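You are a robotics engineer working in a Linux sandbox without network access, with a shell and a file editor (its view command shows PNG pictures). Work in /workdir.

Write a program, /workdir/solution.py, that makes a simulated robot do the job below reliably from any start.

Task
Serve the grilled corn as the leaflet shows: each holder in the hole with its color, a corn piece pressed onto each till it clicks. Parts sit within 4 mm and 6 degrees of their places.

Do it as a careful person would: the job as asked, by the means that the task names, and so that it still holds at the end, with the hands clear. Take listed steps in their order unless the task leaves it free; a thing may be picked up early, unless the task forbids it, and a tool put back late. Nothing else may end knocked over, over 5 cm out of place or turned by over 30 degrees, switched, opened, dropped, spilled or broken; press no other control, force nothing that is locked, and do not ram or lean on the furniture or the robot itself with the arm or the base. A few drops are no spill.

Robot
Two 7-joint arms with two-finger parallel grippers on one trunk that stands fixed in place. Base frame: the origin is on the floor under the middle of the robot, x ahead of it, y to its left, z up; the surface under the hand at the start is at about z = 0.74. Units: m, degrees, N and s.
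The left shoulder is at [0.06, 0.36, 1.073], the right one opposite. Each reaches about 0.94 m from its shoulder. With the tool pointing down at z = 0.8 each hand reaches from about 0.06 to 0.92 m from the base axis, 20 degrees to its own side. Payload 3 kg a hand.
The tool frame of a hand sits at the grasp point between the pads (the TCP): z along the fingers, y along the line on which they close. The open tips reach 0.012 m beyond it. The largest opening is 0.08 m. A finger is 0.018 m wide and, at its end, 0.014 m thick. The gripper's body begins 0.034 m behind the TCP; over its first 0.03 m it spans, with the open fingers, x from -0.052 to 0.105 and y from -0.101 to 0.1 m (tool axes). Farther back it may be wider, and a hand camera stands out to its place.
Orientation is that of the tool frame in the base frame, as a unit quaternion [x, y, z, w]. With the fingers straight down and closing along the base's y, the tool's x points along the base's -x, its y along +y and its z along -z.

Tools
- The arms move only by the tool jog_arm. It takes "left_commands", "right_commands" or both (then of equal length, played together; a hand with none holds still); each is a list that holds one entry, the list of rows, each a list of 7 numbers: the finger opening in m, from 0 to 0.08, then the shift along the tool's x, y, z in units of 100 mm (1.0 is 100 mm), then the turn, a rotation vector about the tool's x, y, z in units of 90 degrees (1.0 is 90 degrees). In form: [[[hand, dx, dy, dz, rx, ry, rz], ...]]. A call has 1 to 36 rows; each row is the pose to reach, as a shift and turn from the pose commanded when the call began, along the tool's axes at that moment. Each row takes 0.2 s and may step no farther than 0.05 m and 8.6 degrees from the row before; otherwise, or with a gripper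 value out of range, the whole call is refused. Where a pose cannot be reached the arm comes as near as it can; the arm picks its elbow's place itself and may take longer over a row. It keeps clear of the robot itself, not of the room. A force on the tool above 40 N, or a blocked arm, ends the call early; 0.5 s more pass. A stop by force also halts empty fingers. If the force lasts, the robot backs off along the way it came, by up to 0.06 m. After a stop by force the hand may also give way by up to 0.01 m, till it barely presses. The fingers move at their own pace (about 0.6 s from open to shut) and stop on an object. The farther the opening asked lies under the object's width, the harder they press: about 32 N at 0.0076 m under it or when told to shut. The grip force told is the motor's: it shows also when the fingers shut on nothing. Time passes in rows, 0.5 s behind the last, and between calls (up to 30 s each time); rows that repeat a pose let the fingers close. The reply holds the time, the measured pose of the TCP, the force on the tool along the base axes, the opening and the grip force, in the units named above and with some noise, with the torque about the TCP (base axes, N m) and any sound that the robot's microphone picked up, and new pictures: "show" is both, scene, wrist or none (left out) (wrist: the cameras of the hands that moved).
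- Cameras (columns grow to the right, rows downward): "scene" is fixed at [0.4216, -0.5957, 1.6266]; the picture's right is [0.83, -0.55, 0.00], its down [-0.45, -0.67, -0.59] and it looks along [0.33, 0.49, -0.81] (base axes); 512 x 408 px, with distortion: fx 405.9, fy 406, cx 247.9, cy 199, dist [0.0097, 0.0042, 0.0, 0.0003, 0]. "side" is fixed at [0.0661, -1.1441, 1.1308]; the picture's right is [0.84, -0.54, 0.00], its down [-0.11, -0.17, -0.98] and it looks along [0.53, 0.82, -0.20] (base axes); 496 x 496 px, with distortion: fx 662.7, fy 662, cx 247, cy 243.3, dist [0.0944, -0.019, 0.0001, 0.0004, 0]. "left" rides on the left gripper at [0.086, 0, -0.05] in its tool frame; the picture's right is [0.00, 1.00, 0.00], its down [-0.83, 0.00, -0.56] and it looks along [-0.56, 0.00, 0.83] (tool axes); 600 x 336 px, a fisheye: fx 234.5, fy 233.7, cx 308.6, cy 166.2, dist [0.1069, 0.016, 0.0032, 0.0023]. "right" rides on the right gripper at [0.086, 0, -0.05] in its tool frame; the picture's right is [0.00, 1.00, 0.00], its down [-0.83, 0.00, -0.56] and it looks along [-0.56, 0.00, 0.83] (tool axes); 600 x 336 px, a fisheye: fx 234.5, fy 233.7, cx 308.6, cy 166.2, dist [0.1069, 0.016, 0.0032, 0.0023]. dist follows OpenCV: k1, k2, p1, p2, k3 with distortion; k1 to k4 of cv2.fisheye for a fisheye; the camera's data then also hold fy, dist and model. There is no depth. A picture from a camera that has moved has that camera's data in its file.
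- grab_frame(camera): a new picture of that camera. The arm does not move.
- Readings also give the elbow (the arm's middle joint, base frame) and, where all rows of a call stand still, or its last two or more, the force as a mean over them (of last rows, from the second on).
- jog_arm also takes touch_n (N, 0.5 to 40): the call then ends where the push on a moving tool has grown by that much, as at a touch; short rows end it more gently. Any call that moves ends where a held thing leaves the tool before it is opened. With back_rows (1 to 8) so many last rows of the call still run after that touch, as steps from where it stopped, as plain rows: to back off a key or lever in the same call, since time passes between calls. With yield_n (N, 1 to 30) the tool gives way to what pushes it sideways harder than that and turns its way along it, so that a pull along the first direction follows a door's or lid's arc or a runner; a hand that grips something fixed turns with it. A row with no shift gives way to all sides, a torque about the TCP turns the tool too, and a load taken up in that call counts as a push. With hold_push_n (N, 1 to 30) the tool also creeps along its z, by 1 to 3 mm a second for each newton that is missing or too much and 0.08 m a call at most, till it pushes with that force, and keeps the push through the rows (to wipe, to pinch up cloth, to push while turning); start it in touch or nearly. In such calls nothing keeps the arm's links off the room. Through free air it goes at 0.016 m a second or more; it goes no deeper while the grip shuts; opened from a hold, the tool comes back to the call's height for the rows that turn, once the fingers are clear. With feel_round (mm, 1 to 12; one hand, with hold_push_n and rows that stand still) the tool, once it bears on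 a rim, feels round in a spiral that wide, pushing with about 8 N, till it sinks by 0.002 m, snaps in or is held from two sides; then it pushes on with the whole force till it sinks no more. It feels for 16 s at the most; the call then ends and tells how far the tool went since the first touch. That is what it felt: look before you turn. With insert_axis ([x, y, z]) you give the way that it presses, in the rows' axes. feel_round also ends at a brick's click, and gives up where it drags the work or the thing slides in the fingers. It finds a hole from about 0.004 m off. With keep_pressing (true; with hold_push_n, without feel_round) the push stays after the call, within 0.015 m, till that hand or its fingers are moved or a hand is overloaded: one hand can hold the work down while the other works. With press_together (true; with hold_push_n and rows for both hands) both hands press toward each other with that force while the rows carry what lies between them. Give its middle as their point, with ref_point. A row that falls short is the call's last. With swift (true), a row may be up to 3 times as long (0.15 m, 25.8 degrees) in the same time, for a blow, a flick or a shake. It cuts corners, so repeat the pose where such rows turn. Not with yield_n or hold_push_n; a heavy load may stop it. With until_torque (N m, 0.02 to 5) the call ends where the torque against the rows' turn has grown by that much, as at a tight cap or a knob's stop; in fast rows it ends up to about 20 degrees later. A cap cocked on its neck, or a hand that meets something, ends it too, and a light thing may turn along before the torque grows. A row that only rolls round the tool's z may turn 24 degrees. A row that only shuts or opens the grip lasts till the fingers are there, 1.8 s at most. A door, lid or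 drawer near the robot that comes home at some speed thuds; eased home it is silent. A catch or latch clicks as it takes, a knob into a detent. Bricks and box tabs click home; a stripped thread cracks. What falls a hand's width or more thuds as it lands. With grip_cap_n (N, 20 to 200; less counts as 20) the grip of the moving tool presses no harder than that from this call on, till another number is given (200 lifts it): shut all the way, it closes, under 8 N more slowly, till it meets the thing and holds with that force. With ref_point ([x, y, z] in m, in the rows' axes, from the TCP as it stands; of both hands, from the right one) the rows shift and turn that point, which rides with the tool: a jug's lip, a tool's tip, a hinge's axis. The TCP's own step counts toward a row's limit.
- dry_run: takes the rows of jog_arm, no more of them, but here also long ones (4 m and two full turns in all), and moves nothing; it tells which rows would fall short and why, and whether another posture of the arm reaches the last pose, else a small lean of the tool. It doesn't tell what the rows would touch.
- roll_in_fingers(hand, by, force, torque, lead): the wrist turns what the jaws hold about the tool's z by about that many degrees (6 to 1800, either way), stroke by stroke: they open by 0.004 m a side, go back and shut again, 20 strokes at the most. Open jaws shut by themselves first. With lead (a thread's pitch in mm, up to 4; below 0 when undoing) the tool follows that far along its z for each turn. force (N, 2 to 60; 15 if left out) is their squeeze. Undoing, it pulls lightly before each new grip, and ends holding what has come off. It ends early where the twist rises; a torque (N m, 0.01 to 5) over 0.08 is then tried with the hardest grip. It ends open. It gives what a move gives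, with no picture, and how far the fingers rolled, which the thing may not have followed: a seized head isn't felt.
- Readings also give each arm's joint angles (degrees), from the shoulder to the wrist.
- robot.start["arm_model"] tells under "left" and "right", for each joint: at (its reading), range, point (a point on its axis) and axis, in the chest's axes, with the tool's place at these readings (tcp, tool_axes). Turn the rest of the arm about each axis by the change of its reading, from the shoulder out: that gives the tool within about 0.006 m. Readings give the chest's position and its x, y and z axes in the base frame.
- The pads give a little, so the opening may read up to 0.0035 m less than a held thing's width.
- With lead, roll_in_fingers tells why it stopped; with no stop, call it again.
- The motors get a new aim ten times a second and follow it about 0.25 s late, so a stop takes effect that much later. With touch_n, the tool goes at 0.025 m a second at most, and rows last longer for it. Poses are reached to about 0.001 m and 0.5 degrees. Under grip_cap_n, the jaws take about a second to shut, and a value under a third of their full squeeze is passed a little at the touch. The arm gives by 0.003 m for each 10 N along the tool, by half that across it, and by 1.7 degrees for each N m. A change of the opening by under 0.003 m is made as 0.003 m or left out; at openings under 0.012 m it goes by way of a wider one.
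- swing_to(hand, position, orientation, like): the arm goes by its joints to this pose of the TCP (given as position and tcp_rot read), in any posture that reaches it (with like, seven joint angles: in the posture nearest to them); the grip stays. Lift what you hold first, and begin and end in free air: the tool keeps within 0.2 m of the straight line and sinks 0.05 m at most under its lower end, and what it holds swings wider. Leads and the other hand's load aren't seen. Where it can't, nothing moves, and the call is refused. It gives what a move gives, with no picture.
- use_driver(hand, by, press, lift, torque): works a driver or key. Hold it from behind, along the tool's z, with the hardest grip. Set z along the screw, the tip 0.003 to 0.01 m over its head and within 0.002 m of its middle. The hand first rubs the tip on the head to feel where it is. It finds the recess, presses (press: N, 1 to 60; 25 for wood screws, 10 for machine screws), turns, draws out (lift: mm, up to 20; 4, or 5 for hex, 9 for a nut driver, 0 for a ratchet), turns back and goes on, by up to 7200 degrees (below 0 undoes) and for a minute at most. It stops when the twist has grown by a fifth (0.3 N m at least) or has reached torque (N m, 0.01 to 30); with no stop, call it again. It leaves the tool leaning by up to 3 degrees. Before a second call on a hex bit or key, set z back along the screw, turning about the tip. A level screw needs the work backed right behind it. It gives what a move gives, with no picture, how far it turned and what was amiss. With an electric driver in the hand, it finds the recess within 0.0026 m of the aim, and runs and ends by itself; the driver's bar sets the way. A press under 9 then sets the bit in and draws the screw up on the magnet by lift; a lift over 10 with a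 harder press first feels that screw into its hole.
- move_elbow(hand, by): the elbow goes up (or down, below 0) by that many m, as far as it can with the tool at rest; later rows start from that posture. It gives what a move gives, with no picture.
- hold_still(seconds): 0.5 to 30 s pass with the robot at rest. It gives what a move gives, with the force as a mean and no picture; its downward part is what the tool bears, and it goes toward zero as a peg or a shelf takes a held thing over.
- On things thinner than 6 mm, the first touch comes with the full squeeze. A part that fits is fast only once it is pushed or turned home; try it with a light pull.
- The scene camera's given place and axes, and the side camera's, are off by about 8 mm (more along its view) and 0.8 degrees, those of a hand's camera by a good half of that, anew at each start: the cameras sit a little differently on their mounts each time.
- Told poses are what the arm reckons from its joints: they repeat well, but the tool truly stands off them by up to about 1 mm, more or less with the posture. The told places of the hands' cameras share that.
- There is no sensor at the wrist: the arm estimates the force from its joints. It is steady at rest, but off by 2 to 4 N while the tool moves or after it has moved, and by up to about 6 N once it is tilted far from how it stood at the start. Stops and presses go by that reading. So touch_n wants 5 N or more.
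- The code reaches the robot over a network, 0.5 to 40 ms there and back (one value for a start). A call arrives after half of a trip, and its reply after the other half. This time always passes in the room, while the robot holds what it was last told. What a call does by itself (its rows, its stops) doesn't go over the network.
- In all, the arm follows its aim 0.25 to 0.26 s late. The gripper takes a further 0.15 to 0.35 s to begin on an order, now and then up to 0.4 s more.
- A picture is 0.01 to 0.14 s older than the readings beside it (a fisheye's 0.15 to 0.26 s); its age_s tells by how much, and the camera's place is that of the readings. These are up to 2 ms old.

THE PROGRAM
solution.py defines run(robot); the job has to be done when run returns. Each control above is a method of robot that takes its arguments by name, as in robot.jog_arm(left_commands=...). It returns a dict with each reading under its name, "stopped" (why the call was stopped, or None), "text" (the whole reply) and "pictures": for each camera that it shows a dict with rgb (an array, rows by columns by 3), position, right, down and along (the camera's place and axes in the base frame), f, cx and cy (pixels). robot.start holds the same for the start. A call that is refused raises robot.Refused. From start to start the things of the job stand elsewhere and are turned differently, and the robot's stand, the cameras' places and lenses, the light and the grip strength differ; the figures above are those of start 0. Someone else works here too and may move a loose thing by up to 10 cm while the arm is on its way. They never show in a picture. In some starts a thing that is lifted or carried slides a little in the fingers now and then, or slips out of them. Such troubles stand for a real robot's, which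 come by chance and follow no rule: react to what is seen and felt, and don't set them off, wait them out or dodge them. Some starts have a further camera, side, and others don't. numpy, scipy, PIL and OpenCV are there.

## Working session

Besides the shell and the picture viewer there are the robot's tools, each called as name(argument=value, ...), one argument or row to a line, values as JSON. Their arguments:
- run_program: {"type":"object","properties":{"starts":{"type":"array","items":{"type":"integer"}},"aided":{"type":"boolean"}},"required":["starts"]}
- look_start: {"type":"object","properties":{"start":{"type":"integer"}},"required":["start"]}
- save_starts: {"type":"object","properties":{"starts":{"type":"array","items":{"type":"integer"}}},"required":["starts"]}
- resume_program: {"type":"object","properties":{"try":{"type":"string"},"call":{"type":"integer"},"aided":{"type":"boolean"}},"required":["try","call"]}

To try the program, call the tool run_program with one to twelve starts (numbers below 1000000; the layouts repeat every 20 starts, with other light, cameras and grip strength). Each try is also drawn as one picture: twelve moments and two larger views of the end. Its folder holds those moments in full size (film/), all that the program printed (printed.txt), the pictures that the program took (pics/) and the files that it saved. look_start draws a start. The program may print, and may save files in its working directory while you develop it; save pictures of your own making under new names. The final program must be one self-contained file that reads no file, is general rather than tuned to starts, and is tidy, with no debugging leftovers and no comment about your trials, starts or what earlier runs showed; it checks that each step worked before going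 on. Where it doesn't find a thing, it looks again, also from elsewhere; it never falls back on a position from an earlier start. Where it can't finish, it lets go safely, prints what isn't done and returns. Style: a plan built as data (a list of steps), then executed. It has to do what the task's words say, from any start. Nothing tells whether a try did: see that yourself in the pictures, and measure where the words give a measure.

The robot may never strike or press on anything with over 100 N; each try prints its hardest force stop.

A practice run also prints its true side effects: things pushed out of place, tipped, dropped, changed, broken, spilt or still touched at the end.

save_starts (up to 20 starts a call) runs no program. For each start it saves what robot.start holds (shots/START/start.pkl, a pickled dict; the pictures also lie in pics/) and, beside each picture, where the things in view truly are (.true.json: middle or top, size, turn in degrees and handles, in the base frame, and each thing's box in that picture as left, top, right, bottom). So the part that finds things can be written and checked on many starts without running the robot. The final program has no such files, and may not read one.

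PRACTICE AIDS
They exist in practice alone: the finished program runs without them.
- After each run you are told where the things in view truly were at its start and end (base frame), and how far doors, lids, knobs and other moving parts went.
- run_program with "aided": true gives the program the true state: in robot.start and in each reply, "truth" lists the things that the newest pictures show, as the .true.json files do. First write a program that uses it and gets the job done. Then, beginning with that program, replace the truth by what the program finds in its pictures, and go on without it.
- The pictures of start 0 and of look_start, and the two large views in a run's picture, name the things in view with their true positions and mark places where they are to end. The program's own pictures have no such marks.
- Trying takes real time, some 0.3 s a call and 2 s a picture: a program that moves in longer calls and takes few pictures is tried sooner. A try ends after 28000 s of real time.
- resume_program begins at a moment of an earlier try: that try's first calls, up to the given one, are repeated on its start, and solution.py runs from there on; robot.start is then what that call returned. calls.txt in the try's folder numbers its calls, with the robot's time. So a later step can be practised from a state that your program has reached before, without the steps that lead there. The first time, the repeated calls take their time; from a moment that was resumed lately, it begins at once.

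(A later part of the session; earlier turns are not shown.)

```bash
cd /workdir; cat src/c_arm.py src/d_plan.py
```

```text
# ---------------------------------------------------------------- arms

REACH = 0.795    # from the shoulder to the wrist


@dataclass(frozen=True)
class Pose:
    tcp: np.ndarray
    yaw: float
    pitch: float = 0.0

    @cached_property
    def axes(self):
        return tool_axes(self.yaw, self.pitch)

    @property
    def wrist(self):
        return self.tcp - 0.207 * self.axes[:, 2]

    def raised(self, by):
        return replace(self, tcp=self.tcp + by * UP)

    def backed(self, by):
        return replace(self, tcp=self.tcp - by * self.axes[:, 2])

    def at_height(self, z):
        return replace(self, tcp=at_height(self.tcp, z))

    def towards(self, other, share):
        return Pose(self.tcp + share * (other.tcp - self.tcp), self.yaw + share * (other.yaw - self.yaw),
                    self.pitch + share * (other.pitch - self.pitch))


@dataclass(frozen=True)
class Grip:
    """How a part sits in the hand: its foot in the tool frame, and the pitch at which it is upright."""
    foot: tuple
    lean: float

    @classmethod
    def at(cls, height, lean, short=0.0):
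        """The grip at that height on the part, with the TCP stopping short of its axis."""
        return cls(tuple(short * UP - height * cls((), lean).axis), lean)

    @classmethod
    def of(cls, part, tcp, axes):
        axis = part.axis @ axes
        return cls(tuple((part.foot - tcp) @ axes), np.degrees(np.arctan2(axis[0], -axis[2])))

    @property
    def axis(self):
        return np.array([np.sin(np.radians(self.lean)), 0, -np.cos(np.radians(self.lean))])

    def holding(self, part, tcp, axes):
        return replace(part, foot=tcp + axes @ self.foot, axis=axes @ self.axis)

    def pose(self, part, yaw):
        """The hand's pose on a part, at the yaw nearest to the given one that suits the part's axis."""
        if part.lying:
            yaw += (heading_of(part.axis) - yaw + 90) % 180 - 90
        tilt = np.degrees(np.arctan2(part.axis @ level(yaw), part.axis[2]))
        pitch = (self.lean + tilt + 180) % 360 - 180
        return Pose(part.foot - tool_axes(yaw, pitch) @ self.foot, yaw, pitch)


class Arm:
    def __init__(self, robot, side):
        self.robot, self.side, self.camera = robot, side, Camera()
        model, chest = robot.start["arm_model"][side], np.array(robot.start["chest axes"])
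        self.model = {key: np.array(model[key]) @ chest for key in ("point", "axis", "tcp", "tool_axes")}
        self.model["axis"] = unit(self.model["axis"])
        for key in ("point", "tcp"):
            self.model[key] += robot.start["chest position"]
        self.zero, self.limits = np.array(model["at"]), np.array(model["range"])
        self.shoulder, self.sense = self.model["point"][0], np.sign(self.model["axis"][0][2])
        self.pose = Pose(np.zeros(3), 0.0)
        self.read(robot.start)
        self.opening, self.clicks, self.bumps = min(self.width, 0.08), 0, 0

    # -- what the arm can reach

    def azimuth(self, point):
        return heading_of(point - self.shoulder)

    def stretch(self, pose):
        return np.linalg.norm(pose.wrist - self.shoulder)

    def drawn_in(self, pose):
        """The pose or, if that is out of reach, the nearest one at the same height that is not."""
        arm = pose.wrist - self.shoulder
        excess = np.hypot(arm[0], arm[1]) - np.sqrt((REACH - 0.0005) ** 2 - arm[2] ** 2)
        return replace(pose, tcp=pose.tcp - max(excess, 0) * level(heading_of(arm)))

    def forward(self, joints):
        rotation, shift, points, axes = np.eye(3), np.zeros(3), [], []
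        for point, axis, angle in zip(self.model["point"], self.model["axis"], joints - self.zero):
            points.append(rotation @ point + shift)
            axes.append(rotation @ axis)
            rotation = rotation @ turn(axis, angle)
            shift = points[-1] - rotation @ point
        return rotation @ self.model["tcp"] + shift, rotation @ self.model["tool_axes"].T, np.array(points), np.array(axes)

    def joints_for(self, pose):
        """The joint angles for a pose with the elbow on top, or None."""
        if self.stretch(pose) > REACH:
            return None
        azimuth, free, goal = self.azimuth(pose.tcp), [0, 1, 3, 4, 5, 6], pose.axes
        joints = np.array([self.sense * azimuth, 25, 0, 100, 0, 55, self.sense * (azimuth - pose.yaw)])
        for _ in range(30):
            tcp, axes, points, joint_axes = self.forward(joints)
            error = np.concatenate([pose.tcp - tcp, 0.3 * cv2.Rodrigues(goal @ axes.T)[0][:, 0]])
            if np.linalg.norm(error) < 0.0005:
                return joints
            jacobian = np.hstack([np.cross(joint_axes, tcp - points), 0.3 * joint_axes])[free]
            step = np.degrees(np.linalg.solve(jacobian @ jacobian.T + 1e-4 * np.eye(6), jacobian @ error))
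            joints[free] += step * min(1, 20 / np.abs(step).max())
        return None

    def forearm_for(self, pose):
        """Points from the wrist to the elbow at a pose; None if a joint is near its limit, or the elbow nearly straight."""
        joints = self.joints_for(pose)
        if joints is None or np.any(joints < self.limits[:, 0] + 10) or np.any(joints > self.limits[:, 1] - 10):
            return None
        calm = abs(joints[4]) < (100 if joints[5] > 14 else 15)    # a straight wrist must not bend sideways
        return np.linspace(*self.forward(joints)[2][[5, 3]], 5) if joints[3] > 49 and calm else None

    # -- moving

    def read(self, reply):
        self.tcp, self.width = np.array(reply[self.side + "_position"]), reply[self.side + "_width"]
        self.axes, self.joints = Rotation.from_quat(reply[self.side + "_tcp_rot"]).as_matrix(), reply[self.side + "_joint angles"]
        yaw = self.pose.yaw + (heading_of(self.axes[:, 1]) - 90 - self.pose.yaw + 180) % 360 - 180
        self.pose = Pose(self.tcp, yaw, np.degrees(np.arctan2(self.axes[2, 0], -self.axes[2, 2])))

    def command(self, control, **arguments):
        try:
            reply = control(**arguments)
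        except self.robot.Refused as refusal:
            raise Trouble(f"a move was refused: {refusal}") from refusal
        self.read(reply)
        self.clicks += "snap" in reply["text"]
        if "left the tool" in (reply["stopped"] or ""):
            raise Slip("the part slipped out of the fingers")
        return reply

    def jog(self, rows, **options):
        commands = {self.side + "_commands": [[[float(v) for v in (self.opening, *row)] for row in rows]]}
        return self.command(self.robot.jog_arm, **commands, **options)

    def straighten(self):
        """The elbow drifts sideways over many moves; this brings it back on top while the hand stays."""
        like = self.joints_for(self.pose) if abs(self.joints[2]) > 12 else None
        if like is not None and abs(like[0] - self.joints[0]) < 90:
            self.command(self.robot.swing_to, hand=self.side, position=self.tcp.tolist(),
                         orientation=Rotation.from_matrix(self.axes).as_quat().tolist(), like=like.tolist())

    def still(self, rows, **options):
        return self.jog([[0] * 6] * rows, **options)

    def slide(self, goal, step=0.035, **options):
        """Goes straight towards a pose until it is there or is stopped; gives the last reply."""
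        while True:
            start = self.pose
            turning = np.hypot(goal.yaw - start.yaw, goal.pitch - start.pitch)
            count = int(max((np.linalg.norm(goal.tcp - start.tcp) + 0.0026 * turning) / step, turning / 7)) + 1
            poses = [self.drawn_in(start.towards(goal, i / count)) for i in range(1, min(count, 24) + 1)]
            reply = self.jog([[*(pose.tcp - self.tcp) @ self.axes * 10,
                               *Rotation.from_matrix(self.axes.T @ pose.axes).as_rotvec(degrees=True) / 90]
                              for pose in poses], **options)
            if reply["stopped"] or count <= 24 or np.linalg.norm(self.tcp - poses[-1].tcp) > 0.02:
                return reply

    def move(self, goal, within=0.004, step=0.035):
        """Goes to a pose through free air."""
        goal = self.drawn_in(goal)
        for _ in range(3):
            stopped = self.slide(goal, step)["stopped"]
            if stopped:
                self.bumps += 1
                raise Trouble(f"the {self.side} arm was stopped: {stopped}")
            askew = Rotation.from_matrix(self.axes.T @ goal.axes).magnitude()
            if np.linalg.norm(goal.tcp - self.tcp) < within and askew < 8 * within:
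                return
        if np.linalg.norm(goal.tcp - self.tcp) > 0.004 or askew > 0.04:
            raise Trouble(f"the {self.side} arm falls short of a pose")

    def rise(self):
        """Goes straight up, over everything on the table."""
        if self.tcp[2] < 0.96:
            self.slide(self.pose.at_height(0.98), 0.025)

    def feel_towards(self, goal, force=7, step=0.005):
        """Goes slowly to a pose; tells whether it touched something on the way."""
        return bool(self.slide(goal, step, touch_n=force)["stopped"])

    def lower(self, goal, within):
        """Comes down gently over a pose, and then goes to it exactly."""
        self.move(goal.at_height(max(self.tcp[2], goal.tcp[2])))
        if self.feel_towards(goal):
            raise Trouble("the part met something on its way down")
        self.move(goal, within)

    def fingers(self, opening):
        if opening != self.opening:
            self.opening = opening
            self.still(2)

    def press_down(self, force, rows, **options):
        self.still(rows, hold_push_n=force, insert_axis=[float(v) for v in -UP @ self.axes], **options)

    def look(self):
        reply = self.still(1, show="wrist")
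        return Picture(reply["pictures"][self.side], self.camera, self.tcp, self.axes, self.width)


# ---------------------------------------------------------------- choosing grips and routes

def spike_grip(lean):
    """On a holder's spike, with the finger tips just clear of the head."""
    a = np.radians(abs(lean))
    return Grip.at(HEAD_TOP + 0.0015 + 0.012 * np.cos(a) + 0.009 * np.sin(a), lean)


# Small leans lengthen the reach; large ones turn a part between lying and standing.
GRIPS = {HOLDER: [spike_grip(lean) for lean in (0, -8, -14, -20, -42, 50)],
         CORN: [Grip.at(0.052, lean) for lean in (0, -8, -14, -20)]
         + [Grip.at(0.052, lean, 0.004) for lean in (-41, 65)]
         + [Grip.at(0.036, lean, 0.002) for lean in (-90, 90)] + [Grip.at(0.02, 139, 0.004)]}
OPEN_TO_PICK = {HOLDER: 0.03, CORN: 0.08}
OPEN_TO_LEAVE = {HOLDER: 0.025, CORN: 0.066}
LOOK_BACK = {HOLDER: 0.07, CORN: 0.085}    # how far the hand stands back for its look before a pick


@dataclass(eq=False)
class Transfer:
    """One pick and place: to a hole of the stand or, with no hole, to a spot on the table."""
    arm: Arm
    grip: Grip
    part: Part
    pick: Pose
    goal: Part
    place: Pose
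    hole: str
    first_sight: tuple = ()    # the picture just before the grip, and the part in it
    troubles: int = 0


class Planner:
    """Finds hand poses that are in reach and clear of the things on the table."""

    def __init__(self, balls, clutter, far, left):
        self.balls, self.clutter, self.far, self.left = balls, clutter, far, left
        self.known = {}

    @staticmethod
    def gap(pose, boxes, balls):
        local = (balls[:, :3] - pose.tcp) @ pose.axes
        outside = np.maximum(np.maximum(boxes[:, None, 0] - local, local - boxes[:, None, 1]), 0)
        return np.min(np.linalg.norm(outside, axis=-1) - balls[:, 3], initial=1.0)

    def room(self, points):
        """How far the points keep from the leaflet, which leans back behind the work, and from the wall on the left."""
        return min(np.min(self.far + 0.36 * (points[..., 2] - TABLE) - points[..., 0]), np.min(self.left - points[..., 1]))

    def clearance(self, pose, opening):
        boxes = hand_boxes(opening)
        corners = pose.tcp + box_corners(boxes) @ pose.axes.T
        if corners[:4, :, 2].min() < TABLE + 0.001 or corners[4:, :, 2].min() < TRAY_RIM + 0.002:
            return 0.0
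        return min(self.gap(pose, boxes, self.balls), self.room(corners) + 0.01)

    def in_reach(self, arm, pose):
        forearm = arm.forearm_for(pose)
        if forearm is None:
            return False
        gaps = np.min(np.linalg.norm(self.balls[:, :3] - forearm[:, None], axis=-1) - self.balls[:, 3], axis=1)
        return forearm[0, 2] > TABLE + 0.14 and self.room(forearm[0]) > 0.07 and gaps[0] > 0.13 and gaps.min() > 0.09

    def allows(self, arm, pose):
        return self.clearance(pose, arm.opening) > 0.01 and self.in_reach(arm, pose)

    def best_pose(self, arm, part, grip, picking):
        """The (cost, pose) at which to pick up or to put down the part, or None."""
        key = (arm, part, grip, picking)
            self.known[key] = self.seek_pose(*key)

    def seek_pose(self, arm, part, grip, picking):
        azimuth = arm.azimuth(part.middle)
        opening = (OPEN_TO_PICK if picking else OPEN_TO_LEAVE)[part.shape]
        options = []
        for turned in range(-180, 181, 180) if part.lying else range(-195, 196, 15):
            pose = grip.pose(part, azimuth + turned)
            if not -43 < pose.pitch < 68:
                continue
            way = [pose, pose.backed(LOOK_BACK[part.shape]) if picking else pose.raised(0.06), pose.raised(0.12)]
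            clearance = min(self.clearance(p, opening) for p in way[:2])
            if clearance > 0.003:
                brushes = self.gap(pose, hand_boxes(opening), self.clutter) < 0
                cost = (abs(pose.yaw - azimuth) / 90 + abs(pose.pitch) / 12 + 12 * ramp(clearance, 0.014, 0) ** 2
                        + 3 * brushes + 0.6 * ramp(arm.stretch(pose), 0.7, REACH))
                options.append((cost, way))
        for cost, way in sorted(options, key=lambda option: option[0]):
            if all(self.in_reach(arm, pose) for pose in way):
                return cost, way[0]
        return None

    def transfer(self, arms, part, goal, hole):
        """The (cost, transfer) of the cheapest single pick and place that takes the part to the goal."""
        best = (np.inf, None)
        for arm, grip in itertools.product(arms, GRIPS[part.shape]):
            if abs(grip.lean) > 25 and ((hole and part.shape is CORN) or not (part.lying or goal.lying)):
                continue
            if sum(abs(grip.pose(p, 0).pitch) for p in (part, goal) if not p.lying) / 12 >= best[0]:
                continue
            pick = self.best_pose(arm, part, grip, picking=True)
            place = pick and self.best_pose(arm, goal, grip, picking=False)
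            if place and pick[0] + place[0] < best[0]:
                best = (pick[0] + place[0], Transfer(arm, grip, part, pick[1], goal, place[1], hole))
        return best[0] + 3 * apart(part.middle, goal.middle), best[1]

    def route(self, arms, part, stages):
        """The (cost, first transfer) of the cheapest route through one (pose, hole or None) of each stage."""
        best = (np.inf, None)
        for stop, hole in stages[0]:
            cost, leg = self.transfer(arms, part, stop, hole)
            if cost < best[0] and len(stages) > 1:
                cost += self.route(arms, stop, stages[1:])[0]
            if cost < best[0]:
                best = (cost, leg)
        return best
```

```bash
cd /workdir; cat src/e_job.py
```

```text
# ---------------------------------------------------------------- the job

# Hand positions (x, y towards the arm's own side, z) and pitches for looking over the table.
SURVEYS = [[((0.52, 0.42, 1.03), 0), ((0.73, 0.33, 1.03), 0), ((0.57, 0.08, 1.05), 0)],
           [((0.68, 0.44, 1.02), 0), ((0.66, 0.14, 1.03), 10), ((0.50, 0.22, 1.03), 15)],
           [((0.58, 0.44, 1.05), 15), ((0.76, 0.22, 1.02), 0), ((0.48, 0.02, 1.05), 10)]]
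PARKED = {"left": np.array([0.55, 0.44, 1.08]), "right": np.array([0.55, -0.5, 1.08])}
# Yaw, pitch, height and the distance short of the stand's middle for calibrating a camera.
CALIBRATION_VIEWS = [(-65, 0, 0.97, 0.04), (-10, -18, 0.98, 0.10), (0, 0, 0.92, 0.02), (10, 18, 0.98, -0.03), (65, 0, 0.97, 0.04)]
BORE_DARKNESS = 0.2     # an end face with the bore is darker in the middle than this, a plain one is not
MOST_TROUBLES, MOST_ACTIONS = 7, 30    # for each part
MOST_BUMPS = 2          # after so many stops in what should be free air, the job is given up


class Job:
    def __init__(self, robot):
        self.arms = [Arm(robot, "left"), Arm(robot, "right")]
        self.stand = None
        self.loose = []                                  # parts that are not yet at their places
        self.done = {HOLDER: set(), CORN: set()}         # colours of the holes that have theirs
        self.load = None                                 # the transfer whose part is in a hand
        self.far, self.left = 0.0, 0.57                  # how far ahead and to the left there is known to be room
        self.grid = table_grid(0.01, TABLE)
        self.bare = np.zeros(self.grid.shape[:2])        # where bare table was seen
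        self.flat = np.zeros(self.grid.shape[:2])        # where table, wood or corn was seen
        self.surveys = itertools.cycle(SURVEYS[1:] + SURVEYS[:1])

    # -- what is on the table

    def seat(self, shape, hole):
        return self.stand.seat(shape, hole, hole if shape is HOLDER else "corn")

    def seated(self):
        return [self.seat(shape, hole) for shape, holes in self.done.items() for hole in holes]

    def planner(self, without=None):
        parts = [part for part in self.loose + self.seated() if part is not without]
        balls = np.concatenate([self.stand.balls(), *(part.balls() for part in parts)])
        clutter = self.grid[::2, ::2][cv2.blur(self.flat, (5, 5))[::2, ::2] < 0.65]
        clutter = np.insert(clutter + 0.022 * UP, 3, 0.013, axis=1)
        for x, y, _ in (part.middle for part in self.loose if part.score > 0.55):
            self.far, self.left = max(self.far, x + 0.035), max(self.left, y + 0.15)
        return Planner(balls, clutter, max(self.far, self.stand.balls()[:, 0].max() + 0.01), self.left)

    def free_spots(self, part, goal):
        """Bare places on the table, the handiest first."""
        bare = cv2.erode(self.bare, cv2.getStructuringElement(cv2.MORPH_ELLIPSE, (11, 11)), borderValue=0) > 0.6
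        spots, planner = self.grid[::3, ::3][bare[::3, ::3]], self.planner(part)
        room = np.min(np.linalg.norm(spots[:, None, :2] - planner.balls[:, :2], axis=-1) - planner.balls[:, 3], axis=1)
        spots = spots[(room > 0.06) & (spots[:, 0] < planner.far - 0.06) & (spots[:, 0] > 0.42)]
        chosen = []
        for spot in sorted(spots, key=lambda s: apart(s, part.middle) + apart(s, goal.middle)):
            if all(apart(spot, other) > 0.05 for other in chosen):
                chosen.append(spot)
        return chosen[:16]

    def update(self, old, new):
        self.loose = [new if part is old else part for part in self.loose]
        return new

    def holds(self, arm):
        return self.load is not None and self.load.arm is arm

    # -- moving about

    def travel(self, arm, goal):
        """Goes to a pose with the other arm parked."""
        for other in self.arms:
            if other is not arm:
                self.park(other)
        self.fly(arm, goal)

    def fly(self, arm, goal):
        """Up, across and down to a pose, over everything near the way."""
        start, height = arm.pose, 0.0
        if self.stand is None:
            height = max(start.tcp[2], goal.tcp[2])
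        elif apart(start.tcp, goal.tcp) > 0.012 or np.hypot(goal.yaw - start.yaw, goal.pitch - start.pitch) > 8:
            balls = self.planner().balls
            tops = balls[:, 2] + balls[:, 3]
            for pose in (arm.drawn_in(start.towards(goal, share)) for share in np.linspace(0, 1, 12)):
                hang = -(box_corners(hand_boxes(0.08)) @ pose.axes[2]).min()
                if self.holds(arm):
                    held = self.load.grip.holding(self.load.part, np.zeros(3), pose.axes).balls()
                    hang = max(hang, np.max(held[:, 3] - held[:, 2]) + 0.012)
                for point, needs in ((pose.tcp, hang + 0.018), (pose.wrist, 0.11 + pose.tcp[2] - pose.wrist[2])):
                    near = np.linalg.norm(balls[:, :2] - point[:2], axis=1) < 0.17
                    height = max(height, np.max(tops[near], initial=SOCKET_TOP + 0.01) + needs)
        if start.tcp[2] < height - 0.004:
            arm.move(start.at_height(height))
        for pose in (goal.at_height(height), goal) if goal.tcp[2] < height - 0.004 else (goal,):
            if height:
                arm.straighten()
            arm.move(pose)

    @staticmethod
    def is_parked(arm):
        return np.linalg.norm(arm.tcp - PARKED[arm.side]) < 0.02

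    def park(self, arm):
        if not self.is_parked(arm):
            arm.rise()
            self.fly(arm, Pose(PARKED[arm.side], 0.0))

    def look_from(self, arm, pose):
        """A picture from the pose, or from the nearest one towards the shoulder that is allowed."""
        if self.stand is not None:
            planner, inwards = self.planner(), -level(arm.azimuth(pose.tcp))
            poses = (replace(pose, tcp=pose.tcp + inwards * back + UP * up)
                     for up in (0, 0.05) for back in np.arange(0, 0.25, 0.02))
            pose = next((p for p in poses if planner.allows(arm, p)), None)
            if pose is None:
                raise Trouble("there is no place to look from")
        self.travel(arm, pose)
        return arm.look().without([self.load.grip.holding(self.load.part, arm.tcp, arm.axes)] if self.holds(arm) else [])

    # -- looking

    def survey(self, arm, views):
        return [self.look_from(arm, Pose(np.array(place) * [1, -arm.sense, 1], 0.0, pitch)) for place, pitch in views]

    def set_up_camera(self, arm):
        """Finds the stand, calibrates the arm's camera on it, and gives the pictures of the arm's side."""
        for views in SURVEYS:
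            pictures = self.survey(arm, views)
            score, stand = locate_stand(pictures)
            if score < 0.7:
                continue
            self.stand = stand = replace(stand, colours=ring_colours(pictures, stand))
            outwards = arm.azimuth(stand.centre) / 2
            close = [self.look_from(arm, Pose(at_height(stand.centre - short * level(outwards + yaw), z), outwards + yaw, pitch))
                     for yaw, pitch, z, short in CALIBRATION_VIEWS]
            self.stand, misfit = calibrate(arm.camera, close, stand)
            note("cal", arm, misfit, self.stand, score)
            if misfit < 1.0:
                self.stand.colours = ring_colours(close, self.stand)
                return pictures
            arm.camera.mount = np.zeros(6)
        raise Trouble("the stand was not found")

    def chart_table(self, pictures):
        for picture in pictures:
            table, shown = picture.seen("table", self.grid)
            others = np.maximum(picture.seen("wood", self.grid)[0], picture.seen("corn", self.grid)[0])
            self.bare = np.maximum(self.bare, table * shown)
            self.flat = np.maximum(self.flat, np.maximum(table, others) * shown)

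    def sight_seated(self, pictures, shape, hole, reach=0.004):
        """The holder in its hole, or the corn piece on it, if the pictures show it there; else None."""
        seat = self.seat(shape, hole)
        seen = refine(pictures, seat if shape is CORN else replace(seat, shape=HOLDER_IN_RING), on_table(reach))
        filled = shape is CORN or seen_around(pictures, hole, seen.at(HOLE_DEPTH)[None], 0.004)[0] > 0.15
        note("seated", pictures[0], seat, replace(seen, shape=shape), seen_around(pictures, hole, seen.at(HOLE_DEPTH)[None], 0.004)[0])
        return seen if filled and seen.score > 0.5 and apart(seen.foot, seat.foot) < reach else None

    def find_holders(self, pictures):
        """Looks for the loose holders: on their tray, in another's hole or, failing these, lying about."""
        missing = [colour for colour in COLOURS if colour not in self.done[HOLDER]]
        self.loose = [part for part in self.loose if part.shape is not HOLDER]
        for colour in missing:
            found = find_parts(pictures, HOLDER, colour, 1, lying=False)
            found += [settle(pictures, self.stand.seat(HOLDER, hole, colour), 0.003) for hole in missing if hole != colour]
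            if all(part.score < 0.65 for part in found):
                found += find_parts(pictures, HOLDER, colour, 1)
            self.loose += sorted((part for part in found if part.score > 0.55), key=lambda part: -part.score)[:1]

    def find_corn(self, pictures):
        """Looks for the loose corn pieces: on the table or, not clicked home, on a holder."""
        perched = [self.seat(CORN, hole) for hole in self.done[HOLDER] - self.done[CORN] if self.sight_seated(pictures, CORN, hole)]
        on_stand = perched + [self.seat(CORN, hole) for hole in self.done[CORN]]
        found = find_parts([picture.without(on_stand) for picture in pictures], CORN, "corn", len(COLOURS) - len(on_stand))
        self.loose = [part for part in self.loose if part.shape is not CORN] + perched + found

    def survey_anew(self):
        views = next(self.surveys)
        return [picture for arm in sorted(self.arms, key=self.is_parked) for picture in self.survey(arm, views)]

    def find_loose(self, shape, pictures):
        """Finds the loose parts of one kind, looking from more places while any is missing."""
        for further in range(len(SURVEYS)):
            if further:
                pictures = pictures + self.survey_anew()
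            (self.find_holders if shape is HOLDER else self.find_corn)(pictures)
            if sum(part.shape is shape for part in self.loose) + len(self.done[shape]) == len(COLOURS):
                return

    def take_stock(self):
        """Finds the stand and all the parts."""
        pictures = [picture for arm in self.arms for picture in self.set_up_camera(arm)]
        self.chart_table(pictures)
        for shape in (HOLDER, CORN):
            self.find_loose(shape, pictures)
        note("stock", self)

    def look_at_stand(self, arm):
        """Pictures of the stand from two sides."""
        outwards = arm.azimuth(self.stand.centre) / 2
        return [self.look_from(arm, Pose(at_height(self.stand.centre - 0.05 * level(outwards + yaw), 1.02), outwards + yaw))
                for yaw in (-40, 40)]

    def find_stand_again(self, pictures):
        score, stand = locate_stand(pictures, self.stand.yaw + np.arange(-30, 31, 5))
        guesses = [self.stand, replace(self.stand, centre=at_height(stand.centre, self.stand.centre[2]), yaw=stand.yaw)]
        self.stand = max((refine_stand(pictures, guess, self.done) for guess in guesses), key=lambda fit: fit[0])[1]

    def look_again(self, shape, hole):
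        """Looks at the stand anew and, with empty hands, for the loose parts from other places."""
        arm = self.load.arm if self.load else self.arms[int(self.stand.hole(hole)[1] < 0)]
        pictures = self.look_at_stand(arm)
        self.find_stand_again(pictures)
        if self.load:
            return
        fast = shape is HOLDER or sum(each.clicks for each in self.arms) > len(self.done[CORN])
        if fast and self.sight_seated(pictures, shape, hole):
            self.done[shape].add(hole)
        self.find_loose(shape, pictures + self.survey_anew())
        note("again", self)

    def sight(self, picture, part):
        """The part as a close picture shows it."""
        seen = settle([picture], part, 0.012)
        note("sight", picture, part, seen)
        if seen.score < 0.55:
            raise Trouble(f"the {part.colour} part is no longer where it was")
        if seen.shape is CORN and seen.axis[2] > 0.7 and bore_darkness(picture, seen.at(CORN.length), UP) > BORE_DARKNESS:
            seen = seen.flipped()
        return self.update(part, seen)

    def tell_ends(self, part):
        """Looks at the ends of a lying corn piece; gives the piece with its bore at its foot."""
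        views, darkness, planner = [], {}, self.planner()
        for arm, end in itertools.product(self.arms, (1, -1)):
            azimuth = arm.azimuth(part.middle)
            turned = (heading_of(end * part.axis) - azimuth + 180) % 360 - 180
            poses = (Pose(at_height(part.middle - end * 0.085 * part.axis, z), azimuth + turned + full)
                     for z in (0.87, 0.93) for full in (0, -360, 360))
            pose = next((p for p in poses if planner.allows(arm, p)), None)
            if pose:
                views.append((apart(arm.shoulder, part.middle) + abs(pose.yaw - azimuth) / 2000, arm, end, pose))
        for _, arm, end, pose in sorted(views, key=lambda view: view[0]):
            if end not in darkness and all(abs(d - BORE_DARKNESS) < 0.12 for d in darkness.values()):
                self.travel(arm, pose)
                picture = arm.look()
                seen = self.sight(picture, part)
                if apart(seen.middle, part.middle) > 0.02 or angle_between(seen.axis, part.axis) > 25:
                    raise Trouble("the lying corn piece has moved")
                part = seen
                darkness[end] = bore_darkness(picture, part.middle - end * part.axis * CORN.length / 2, -end * part.axis)
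                note("ends", end, darkness[end], picture, part)
        if not darkness:
            raise Trouble("the ends of the lying corn piece cannot be seen")
        bore_first = darkness.get(1, BORE_DARKNESS) > darkness.get(-1, BORE_DARKNESS)
        return self.update(part, replace(part if bore_first else part.flipped(), end_known=True))

    # -- picking and placing

    def choose(self, shape, hole):
        """The next transfer towards filling the hole."""
        goal = self.seat(shape, hole)
        parts = [part for part in self.loose if part.colour == goal.colour]
        if not parts:
            raise Trouble(f"no {goal.colour} part is in sight")
        for part in sorted(parts, key=lambda p: (p.axis[2] < 0.7, apart(p.middle, goal.middle))):
            if part.lying and shape is CORN and not part.end_known:
                part = self.tell_ends(part)
            spots = self.free_spots(part, goal)
            if shape is CORN:
                upright = [(Part(shape, part.colour, spot, UP), None) for spot in spots]
            else:
                taken = [p.foot for p in self.loose + self.seated()]
                upright = [(self.stand.seat(shape, other, part.colour), other) for other in COLOURS
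                           if other != hole and all(apart(foot, self.stand.hole(other)) > 0.02 for foot in taken)]
            lying = [(Part(shape, part.colour, *resting(shape, spot, heading), end_known=True), None)
                     for spot in spots[:6] for heading in range(0, 360, 45)] if part.axis[2] < 0.7 else []
            planner = self.planner(part)
            for stops in ([], [upright], [lying], [lying, upright]):
                leg = planner.route(self.arms, part, [*stops, [(goal, hole)]])[1]
                if leg:
                    return leg
        raise Trouble(f"no way was found to the {hole} hole")

    def pick(self, transfer):
        """Takes the part if it is where the transfer expects it; if it is not, notes its new place."""
        note("transfer", transfer)
        arm, part, shape = transfer.arm, transfer.part, transfer.part.shape
        arm.fingers(OPEN_TO_PICK[shape])
        self.travel(arm, transfer.pick.backed(LOOK_BACK[shape]))
        seen = self.sight(arm.look(), part)
        if apart(seen.middle, part.middle) > 0.006 or angle_between(seen.axis, part.axis) > 10:
            return
        pose = transfer.grip.pose(seen, transfer.pick.yaw)
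        arm.move(pose.backed(LOOK_BACK[shape] - 0.01), within=0.001)
        arm.feel_towards(pose)
        picture = arm.look()
        there = refine([picture], seen, on_table(0.006), above=hidden_under(seen))
        note("there", picture, seen, there)
        if np.linalg.norm(arm.tcp - pose.tcp) > 0.003 or there.score < 0.2 or apart(there.middle, seen.middle) > 0.006:
            arm.move(pose.backed(LOOK_BACK[shape]))
            raise Trouble(f"the {part.colour} part is not between the fingers")
        arm.fingers(0.0)
        if abs(arm.width - shape.width) > (0.003 if shape is HOLDER else 0.005):
            raise Trouble(f"the fingers closed to {arm.width:.4f} m on the {part.colour} part")
        self.loose.remove(seen)
        grip = Grip.of(seen if seen.lying else there, arm.tcp, arm.axes)
        self.load = replace(transfer, part=seen, grip=replace(grip, foot=(grip.foot[0], 0.0, grip.foot[2])),
                            first_sight=(picture, there))
        gripped = arm.width
        arm.move(arm.pose.raised(0.04))
        grip = self.sight_grip(arm.look())
        if math.dist(grip.foot, self.load.grip.foot) > 0.012 or arm.width < gripped - 0.003:
            self.load.grip = grip
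            self.put_back()
            raise Trouble("the part slid in the fingers and was put back")

    def sight_grip(self, picture):
        """Checks that the part is still held, and measures how it sits in the fingers now."""
        self.check_load()
        load, arm = self.load, self.load.arm
        if load.grip.lean > 25:    # the fingers hide too much of it
            return load.grip
        held = load.grip.holding(load.part, arm.tcp, arm.axes)
        seen = holder_in_hand(picture, held) if held.shape is HOLDER else corn_in_hand(picture, *load.first_sight)
        note("held", picture, load, seen)
        return Grip.of(seen, arm.tcp, arm.axes) if seen.score > 0.55 else load.grip

    def deliver(self):
        """Brings the held part over its goal, measures both, and sets it in, on or down."""
        load, arm, shape, hole = self.load, self.load.arm, self.load.part.shape, self.load.hole
        goal = self.stand.seat(shape, hole, load.part.colour) if hole else load.goal
        if apart(goal.middle, load.goal.middle) > 0.012:
            option = self.planner().best_pose(arm, goal, load.grip, picking=False)
            if option is None:
                raise Trouble("the place is out of reach with this grip")
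            load.goal, load.place = goal, option[1]
        self.travel(arm, load.grip.pose(goal, load.place.yaw).raised(0.085 if hole else 0.04))
        picture = arm.look()
        load.grip = self.sight_grip(picture)
        if hole:
            held = load.grip.holding(load.part, arm.tcp, arm.axes)
            goal = replace(goal, foot=at_height(self.sight_place(picture.without([held]), shape, hole), goal.foot[2]))
        pose = load.grip.pose(goal, load.place.yaw)
        if not hole:
            self.set_down(arm, pose)
        elif shape is HOLDER:
            self.insert_holder(arm, pose)
        else:
            self.press_corn(arm, pose)
        arm.fingers(OPEN_TO_LEAVE[shape])
        self.load = None
        arm.move(pose.raised(0.075))
        if not hole or (shape is HOLDER and hole != goal.colour):
            self.loose.append(goal)
        elif self.sight_seated([arm.look()], shape, hole):
            self.done[shape].add(hole)
        else:
            raise Trouble("the part is not seen at its place")

    def sight_place(self, picture, shape, hole):
        """Where a close picture shows the empty hole for a holder, or the holder for a corn piece."""
        if shape is CORN:
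            seen = self.sight_seated([picture], HOLDER, hole, 0.007)
        else:
            seen = refine([picture], self.stand.ring(hole), on_table(0.007))
            note("mark", picture, self.stand.ring(hole), seen)
        if seen is None or (shape is HOLDER and seen.score < 0.6):
            raise Trouble("the place for the part is not where it was")
        return seen.foot

    def check_load(self):
        if self.load.arm.width < self.load.part.shape.width / 2:
            raise Slip("the part slipped out of the fingers")

    def insert_holder(self, arm, seated):
        arm.lower(seated.raised(HOLE_DEPTH + 0.012), within=0.0005)
        arm.feel_towards(seated.raised(-0.008))
        note("insert", arm, seated)
        on_rim = seated.tcp[2] + HOLE_DEPTH - 0.008
        if arm.tcp[2] > on_rim:
            arm.press_down(8, 3, feel_round=5)
            note("feel", arm, seated)
        self.check_load()
        if arm.tcp[2] > on_rim:
            raise Trouble("the holder did not go into the hole")

    def press_corn(self, arm, seated):
        arm.lower(seated.raised(HOLDER.length - HEAD_TOP + 0.012), within=0.001)
        clicks = arm.clicks
        arm.feel_towards(seated.raised(-0.01))
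        note("touch", arm, seated)
        if arm.tcp[2] > seated.tcp[2] + 0.02:
            raise Trouble("the corn piece missed the spike")
        for force in (22, 28, 32):
            if arm.clicks == clicks:
                arm.press_down(force, 9)
                note("press", arm, seated, arm.clicks - clicks)
        self.check_load()
        if arm.clicks == clicks:
            raise Trouble("the corn piece did not click")

    def set_down(self, arm, at_rest):
        arm.lower(at_rest.raised(0.027), within=0.001)
        touched = arm.feel_towards(at_rest.raised(-0.012), force=6, step=0.0025)
        note("setdown", arm, at_rest, touched)
        self.check_load()
        if not touched or arm.tcp[2] > at_rest.tcp[2] + 0.012:
            raise Trouble("the part did not come to rest")

    def put_back(self):
        """Returns the held part to where it was picked up."""
        self.load.goal, self.load.place, self.load.hole = self.load.part, self.load.pick, None
        self.deliver()

    def back_off(self):
        """After trouble: empty hands open, and all hands rise clear."""
        for arm in self.arms:
            if not self.holds(arm):
                arm.fingers(max(arm.opening, min(arm.width + 0.025, 0.08)))
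            arm.rise()

    def let_go(self):
        """Lowers a part that is still held until it touches, and leaves it there."""
        arm, spots = self.load.arm, self.free_spots(self.load.part, self.load.part)
        spot = spots[0] if spots else self.load.part.middle
        self.travel(arm, replace(self.load.pick, tcp=at_height(spot, 0.9)))
        arm.feel_towards(arm.pose.at_height(TABLE), force=6)
        arm.fingers(OPEN_TO_LEAVE[self.load.part.shape])
        self.load = None
        arm.rise()

    def attempt(self, action, *arguments):
        """Runs an action and tells whether it worked; after trouble the hands are brought clear."""
        try:
            action(*arguments)
            return True
        except Trouble as trouble:
            print(f"{action.__name__.replace('_', ' ')}: {trouble}")
            if isinstance(trouble, Slip):
                self.load = None
            elif self.load:
                self.load.troubles += 1
            if action != self.back_off:
                self.attempt(self.back_off)
            return False

    # -- the steps of the plan

    def fetch(self, shape, hole):
        self.pick(self.choose(shape, hole))

    def fill(self, shape, hole):
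        """Brings a holder, or a corn piece, to one hole; after trouble it looks again and goes on."""
        if shape is CORN and hole not in self.done[HOLDER]:
            return
        troubles, worked = 0, True
        for _ in range(MOST_ACTIONS):
            if hole in self.done[shape] or troubles == MOST_TROUBLES or sum(arm.bumps for arm in self.arms) >= MOST_BUMPS:
                break
            if not worked:
                worked = self.attempt(self.look_again, shape, hole)
            elif not self.load:
                worked = self.attempt(self.fetch, shape, hole)
            else:
                worked = self.attempt(self.deliver if self.load.troubles < 2 else self.put_back)
            troubles += not worked
        for action in (self.put_back, self.let_go):
            if self.load:
                self.attempt(action)

    def clear_hands(self):
        for arm in self.arms:
            self.park(arm)

    def holes_for(self, shape):
        """The holes, those first that lie farthest from the arm on the side of the parts."""
        middle = np.mean([part.middle for part in self.loose if part.shape is shape] or [self.stand.centre], axis=0)
        shoulder = self.arms[int(middle[1] < 0)].shoulder
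        return sorted(COLOURS, key=lambda hole: -apart(self.stand.hole(hole), shoulder))

    def report(self):
        missing = [f"the {hole} holder is not in its hole" for hole in COLOURS if hole not in self.done[HOLDER]]
        missing += [f"no corn piece is on the {hole} holder" for hole in COLOURS if hole not in self.done[CORN]]
        print("Not done: " + "; ".join(missing) if missing else "The corn is served.")


def note(*args):
    pass


def run(robot):
    job = Job(robot)
    plan = []
    if job.attempt(job.take_stock):
        for shape in (HOLDER, CORN):
            plan += 2 * [(job.fill, shape, hole) for hole in job.holes_for(shape)]    # the second round makes up for failures
    plan.append((job.clear_hands,))
    for action, *arguments in plan:
        job.attempt(action, *arguments)
    job.report()
```

```bash
cd /workdir; cat dev/trace.py dev/build.sh dev/summ.sh dev/rv.py dev/t19.py dev/sub.py dev/ev.py; ls runs | tail -40
```

```text
# ---------------------------------------------------------------- development trace (not part of the final program)
import pickle as _pk, time as _time, traceback as _tb
np.set_printoptions(suppress=True, precision=1, linewidth=200)
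_LOG = open('trace.txt', 'w'); _PICS = []; _S = dict(truth=[], t=0, n=0)
def _w(*a): print('%5.0f #%d' % (_S['t'], _S['n']), *a, file=_LOG, flush=True)
def _true(part):
    key = 'piece' if part.shape is CORN else 'stand' if part.shape is RING else part.colour + ' corn'
    T = [t for t in _S['truth'] if key in t['name']]
    if not T: return None
    if part.shape is RING:
        H = Stand(at_height(T[0]['centre'], STAND_TOP), T[0]['yaw']).place(HOLES); h = min(H, key=lambda h: apart(h, part.foot)); return 'err %s' % ((part.foot - h) * 1000)
    t = min(T, key=lambda t: np.linalg.norm(part.middle - t['centre']))
    return 'err %s tilt %s/%.0f' % ((part.middle - t['centre']) * 1000, t.get('tilt'), angle_between(part.axis, UP))
def _p(p): return None if p is None else '%s@%s%s sc %.2f %s' % (p.colour, p.middle * 1000, ' L%.0f' % heading_of(p.axis) if p.lying else ' INV' if p.axis[2] < 0 else '', p.score, _true(p) or '')
def note(tag, *a):
    if tag == 'cal': _w(tag, a[0].side, 'misfit %.2f' % a[1], a[0].camera.mount[:3] * 1000, a[2].centre * 1000, '%.1f' % a[2].yaw, a[2].colours, '%.2f' % a[3])
    elif tag in ('stock', 'again'): _w(tag, a[0].stand.centre * 1000, '%.1f' % a[0].stand.yaw, *['\n            ' + _p(p) for p in a[0].loose])
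    elif tag == 'transfer': t = a[0]; _w('TRANSFER', t.arm.side, t.part.colour, 'lean', t.grip.lean, 'pick yaw %.0f pitch %.0f' % (t.pick.yaw, t.pick.pitch), '->', t.hole, t.goal.middle * 1000, 'lying' if t.goal.lying else '')
    elif tag == 'seated' and a[2].score < -0.5: pass
    elif tag in ('sight', 'mark', 'moved', 'seated'): _w(' ', tag, _p(a[2]), 'shift', (a[2].middle - a[1].middle) * 1000, *['%.2f' % x for x in a[3:]])
    elif tag == 'there': _w(' ', tag, _p(a[2]), a[2] and (a[2].middle - a[1].middle) * 1000)
    elif tag == 'held':
        g = Grip.of(a[2], a[0].tcp, a[0].axes); _w(' ', tag, _p(a[2]), 'dfoot', (np.array(g.foot) - a[1].grip.foot) * 1000, 'dlean %.1f' % (g.lean - a[1].grip.lean), 'NOM', _true(a[1].grip.holding(a[1].part, a[0].tcp, a[0].axes)), 'yaw %.0f' % a[1].arm.pose.yaw)
    elif tag in ('insert', 'feel', 'touch', 'press', 'setdown'): _w(' ', tag, (a[0].tcp - a[1].tcp) * 1000, _S['F'], a[2:])
    elif tag == 'ends': _w(' ', tag, a[0], '%.2f' % a[1])
    else: _w(' ', tag, *['%.2f' % x if isinstance(x, (float, np.floating)) else x for x in a])
    for x in a:
        if isinstance(x, Picture):
            for r in _PICS[::-1]:
                if r['shot'] is x.shot: r['notes'].append((tag, [(p.shape is CORN, p.shape is RING, p.colour, p.foot, p.axis, p.score) for p in a if isinstance(p, Part)])); break
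_read = Arm.read
def _r(self, reply):
    _S['t'] = reply['time']; _S['F'] = reply[self.side + '_wrist_force']
    if reply.get('truth') is not None: _S['truth'] = reply['truth']
    out = _read(self, reply)
    print(_S['n'], self.side[0], (self.tcp * 1000).round().astype(int), 'y%.0f p%.0f' % (self.pose.yaw, self.pose.pitch), np.round(reply[self.side + '_joint angles']).astype(int), (np.array(reply[self.side + '_elbow']) * 100).round().astype(int), file=_JL, flush=True)
    return out
_JL = open('joints.txt', 'w')
Arm.read = _r
_jog = Arm.command
def _j(self, rows, **k):
    _S['n'] += 1
    if _S['n'] > 750: raise RuntimeError('too many calls')
    try: reply = _jog(self, rows, **k)
    except Trouble as e: _w('   !!', e, self.tcp * 1000); raise
    heard = [l for l in reply['text'].split('\n') if 'heard' in l and 'snap' not in l]
    if heard or (reply['stopped'] and 'touch_n' not in k and 'feel_round' not in k): _w('   !!', heard, reply['stopped'], self.tcp * 1000)
    return reply
Arm.command = _j
_look = Arm.look
def _l(self):
    p = _look(self); shot = p.shot
    _PICS.append(dict(shot=shot, side=self.side, cam=self.camera, p=p.tcp, R=p.axes, width=p.opening, truth=_S['truth'], n=_S['n'], notes=[])); return p
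Arm.look = _l
_print = print
def print(*a, **k):
    if 'file' in k: return _print(*a, **k)
    _w('PRINT', *a); _print(*a, **k)
    if any(w in str(a) for w in _ABORT): raise RuntimeError('abort')
_ABORT = ('blocked', 'falls short')
_run = run
def run(robot):
    t0 = _time.process_time()
    try: _run(robot)
    except Exception: _w(_tb.format_exc()); raise
    finally:
        _w('cpu %.0f' % (_time.process_time() - t0))
        for r in _PICS:
            c = r.pop('cam'); r['mount'], r['gain'] = c.mount, c.gain
            r['shot'] = dict(r['shot'], rgb=None)
        _pk.dump(_PICS, open('log.pkl', 'wb'))
#!/bin/bash
cd /workdir; cat src/*.py dev/trace.py > solution.py; python3 -m py_compile solution.py && wc -l solution.py
#!/bin/bash
# summary of the newest batch
cd /workdir/runs; b=${1:-$(ls | tail -1 | cut -d_ -f1)}
for d in ${b}_*; do echo "== $d $(tail -1 $d/trace.txt)"; grep -E "PRINT|!!|moved|feel|ends|Error|TRANSFER.*(None|lean -?[1-9])" $d/trace.txt | cut -c1-${2:-130} | head -${3:-14}; done
from ev import *
def runlog(run):
    d=glob.glob(f'/workdir/runs/*{run}')[-1] if not os.path.isdir('/workdir/runs/'+run) else '/workdir/runs/'+run
    L=pickle.load(open(d+'/log.pkl','rb'))
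    F=sorted([f for f in glob.glob(d+'/pics/*.png') if not os.path.basename(f).startswith('000')],key=lambda f:int(os.path.basename(f).split('_')[0]))
    for r,f in zip(L,F): r['file']=f
    return {r['n']:r for r in L}
def pic(r):
    cam=Camera(); cam.mount,cam.gain=r['mount'],r['gain']
    shot=dict(r['shot'],rgb=cv2.imread(r['file'])[...,::-1].copy())
    return Picture(shot,cam,r['p'],r['R'],r['width'])
def parts(r,last=True):
    out=[]
    for tag,P in r['notes']:
        for c,ring,col,foot,axis,sc in (P[-1:] if last else P): out.append(Part(CORN if c else RING if ring else HOLDER,col,foot,axis,sc))
    return out
def truepart(r,col):
    t=[t for t in r['truth'] if col+' corn' in t['name']][0]; return Part(HOLDER,col,np.array(t['centre'])-.057*UP,UP)
if __name__=='__main__':
    L=runlog(sys.argv[1]); sc=float(sys.argv[3]); ims=[]
    for n in sys.argv[4:]:
        r=L[int(n)]; im=draw(pic(r),parts(r),sc); cv2.putText(im,n,(5,20),0,.7,(255,255,255),2); ims.append(im)
    mont(ims,'../view/a.png',int(sys.argv[2]),1)
from rv import *
for s,K,col in ((34,(57,70,83,88),'purple'),(43,(111,125,139),'blue'),(51,(71,),'green'),(51,(113,),'white')):
    L=runlog(f'015_start{s}')
    for k in K:
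        r=L[k]; P=pic(r); T=truepart(r,col); lean=Grip.of(T,r['p'],r['R']).lean
        nom=spike_grip(lean).holding(T,r['p'],r['R']); t=time.time()
        f=holder_in_hand(P,nom); print(s,k,'nom',(nom.middle-T.middle)*1000,'fit',(f.middle-T.middle)*1000,'%.2f tilt %.1f t %.1f'%(f.score,angle_between(f.axis,UP),time.time()-t))
def sub(f,*pairs):
    f='/workdir/'+f; s=open(f).read()
    for a,b in pairs:
        assert s.count(a)==1,(f,a,s.count(a)); s=s.replace(a,b)
    open(f,'w').write(s)
def cut(f,a,b,new):
    f='/workdir/'+f; s=open(f).read(); i=s.index(a); j=s.index(b,i) if b else len(s)
    open(f,'w').write(s[:i]+new+s[j:])
import sys,time,pickle,numpy as np,cv2
np.set_printoptions(suppress=True,precision=2,linewidth=200)
import glob,os
src=''.join(open(f).read() for f in sorted(glob.glob('/workdir/src/*.py')))
open('/workdir/dev/sol.py','w').write(src)
sys.path.insert(0,'/workdir/dev')
from sol import *
from logs import log
from mont import mont
STARTS=[1,2,4,5,9,13,16,18]
def pics(L,side,tag,cam): return [Picture(l['pic'],cam,l['p'],l['R'],l['width']) for l in L if l['side']==side and l['tag'].startswith(tag)]
def tru(L,name):
    T={}
    for l in L:
        for t in l['truth']:
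            if name in t['name']:
                if not any(np.linalg.norm(np.array(k)-t['centre'])<.02 for k in T): T[tuple(t['centre'])]=t
    return list(T.values())
def draw(pic,parts,scale=2):
    im=cv2.resize(np.clip(pic.rgb*255*(0.5+0.5*pic.clear[...,None]),0,255).astype(np.uint8),None,fx=scale,fy=scale,interpolation=cv2.INTER_CUBIC)[...,::-1].copy()
    for p in parts:
        P,w,c=outline(p.shape,p.foot[None],p.axis[None],pic.pose()[0])
        for u in pic.project(P[0][c[0]]):
            if np.abs(u).max()<2000: cv2.circle(im,tuple(((u+.5)*scale-.5).round().astype(int)),1,(255,0,255) if p.colour not in('purple','red') else (0,255,255),-1)
    return im
008_start2
008_start4
008_start5
008_start9
009_start16
010_start16
011_start18
011_start26
011_start28
011_start4
012_start26
013_start4
014_start26
014_start28
014_start4
014_start7
015_start26
015_start30
015_start32
015_start34
015_start40
015_start41
015_start42
015_start43
015_start45
015_start49
015_start51
015_start7
016_start34
016_start40
016_start43
016_start44
016_start48
016_start51
016_start53
016_start55
016_start56
016_start57
016_start58
016_start59
```

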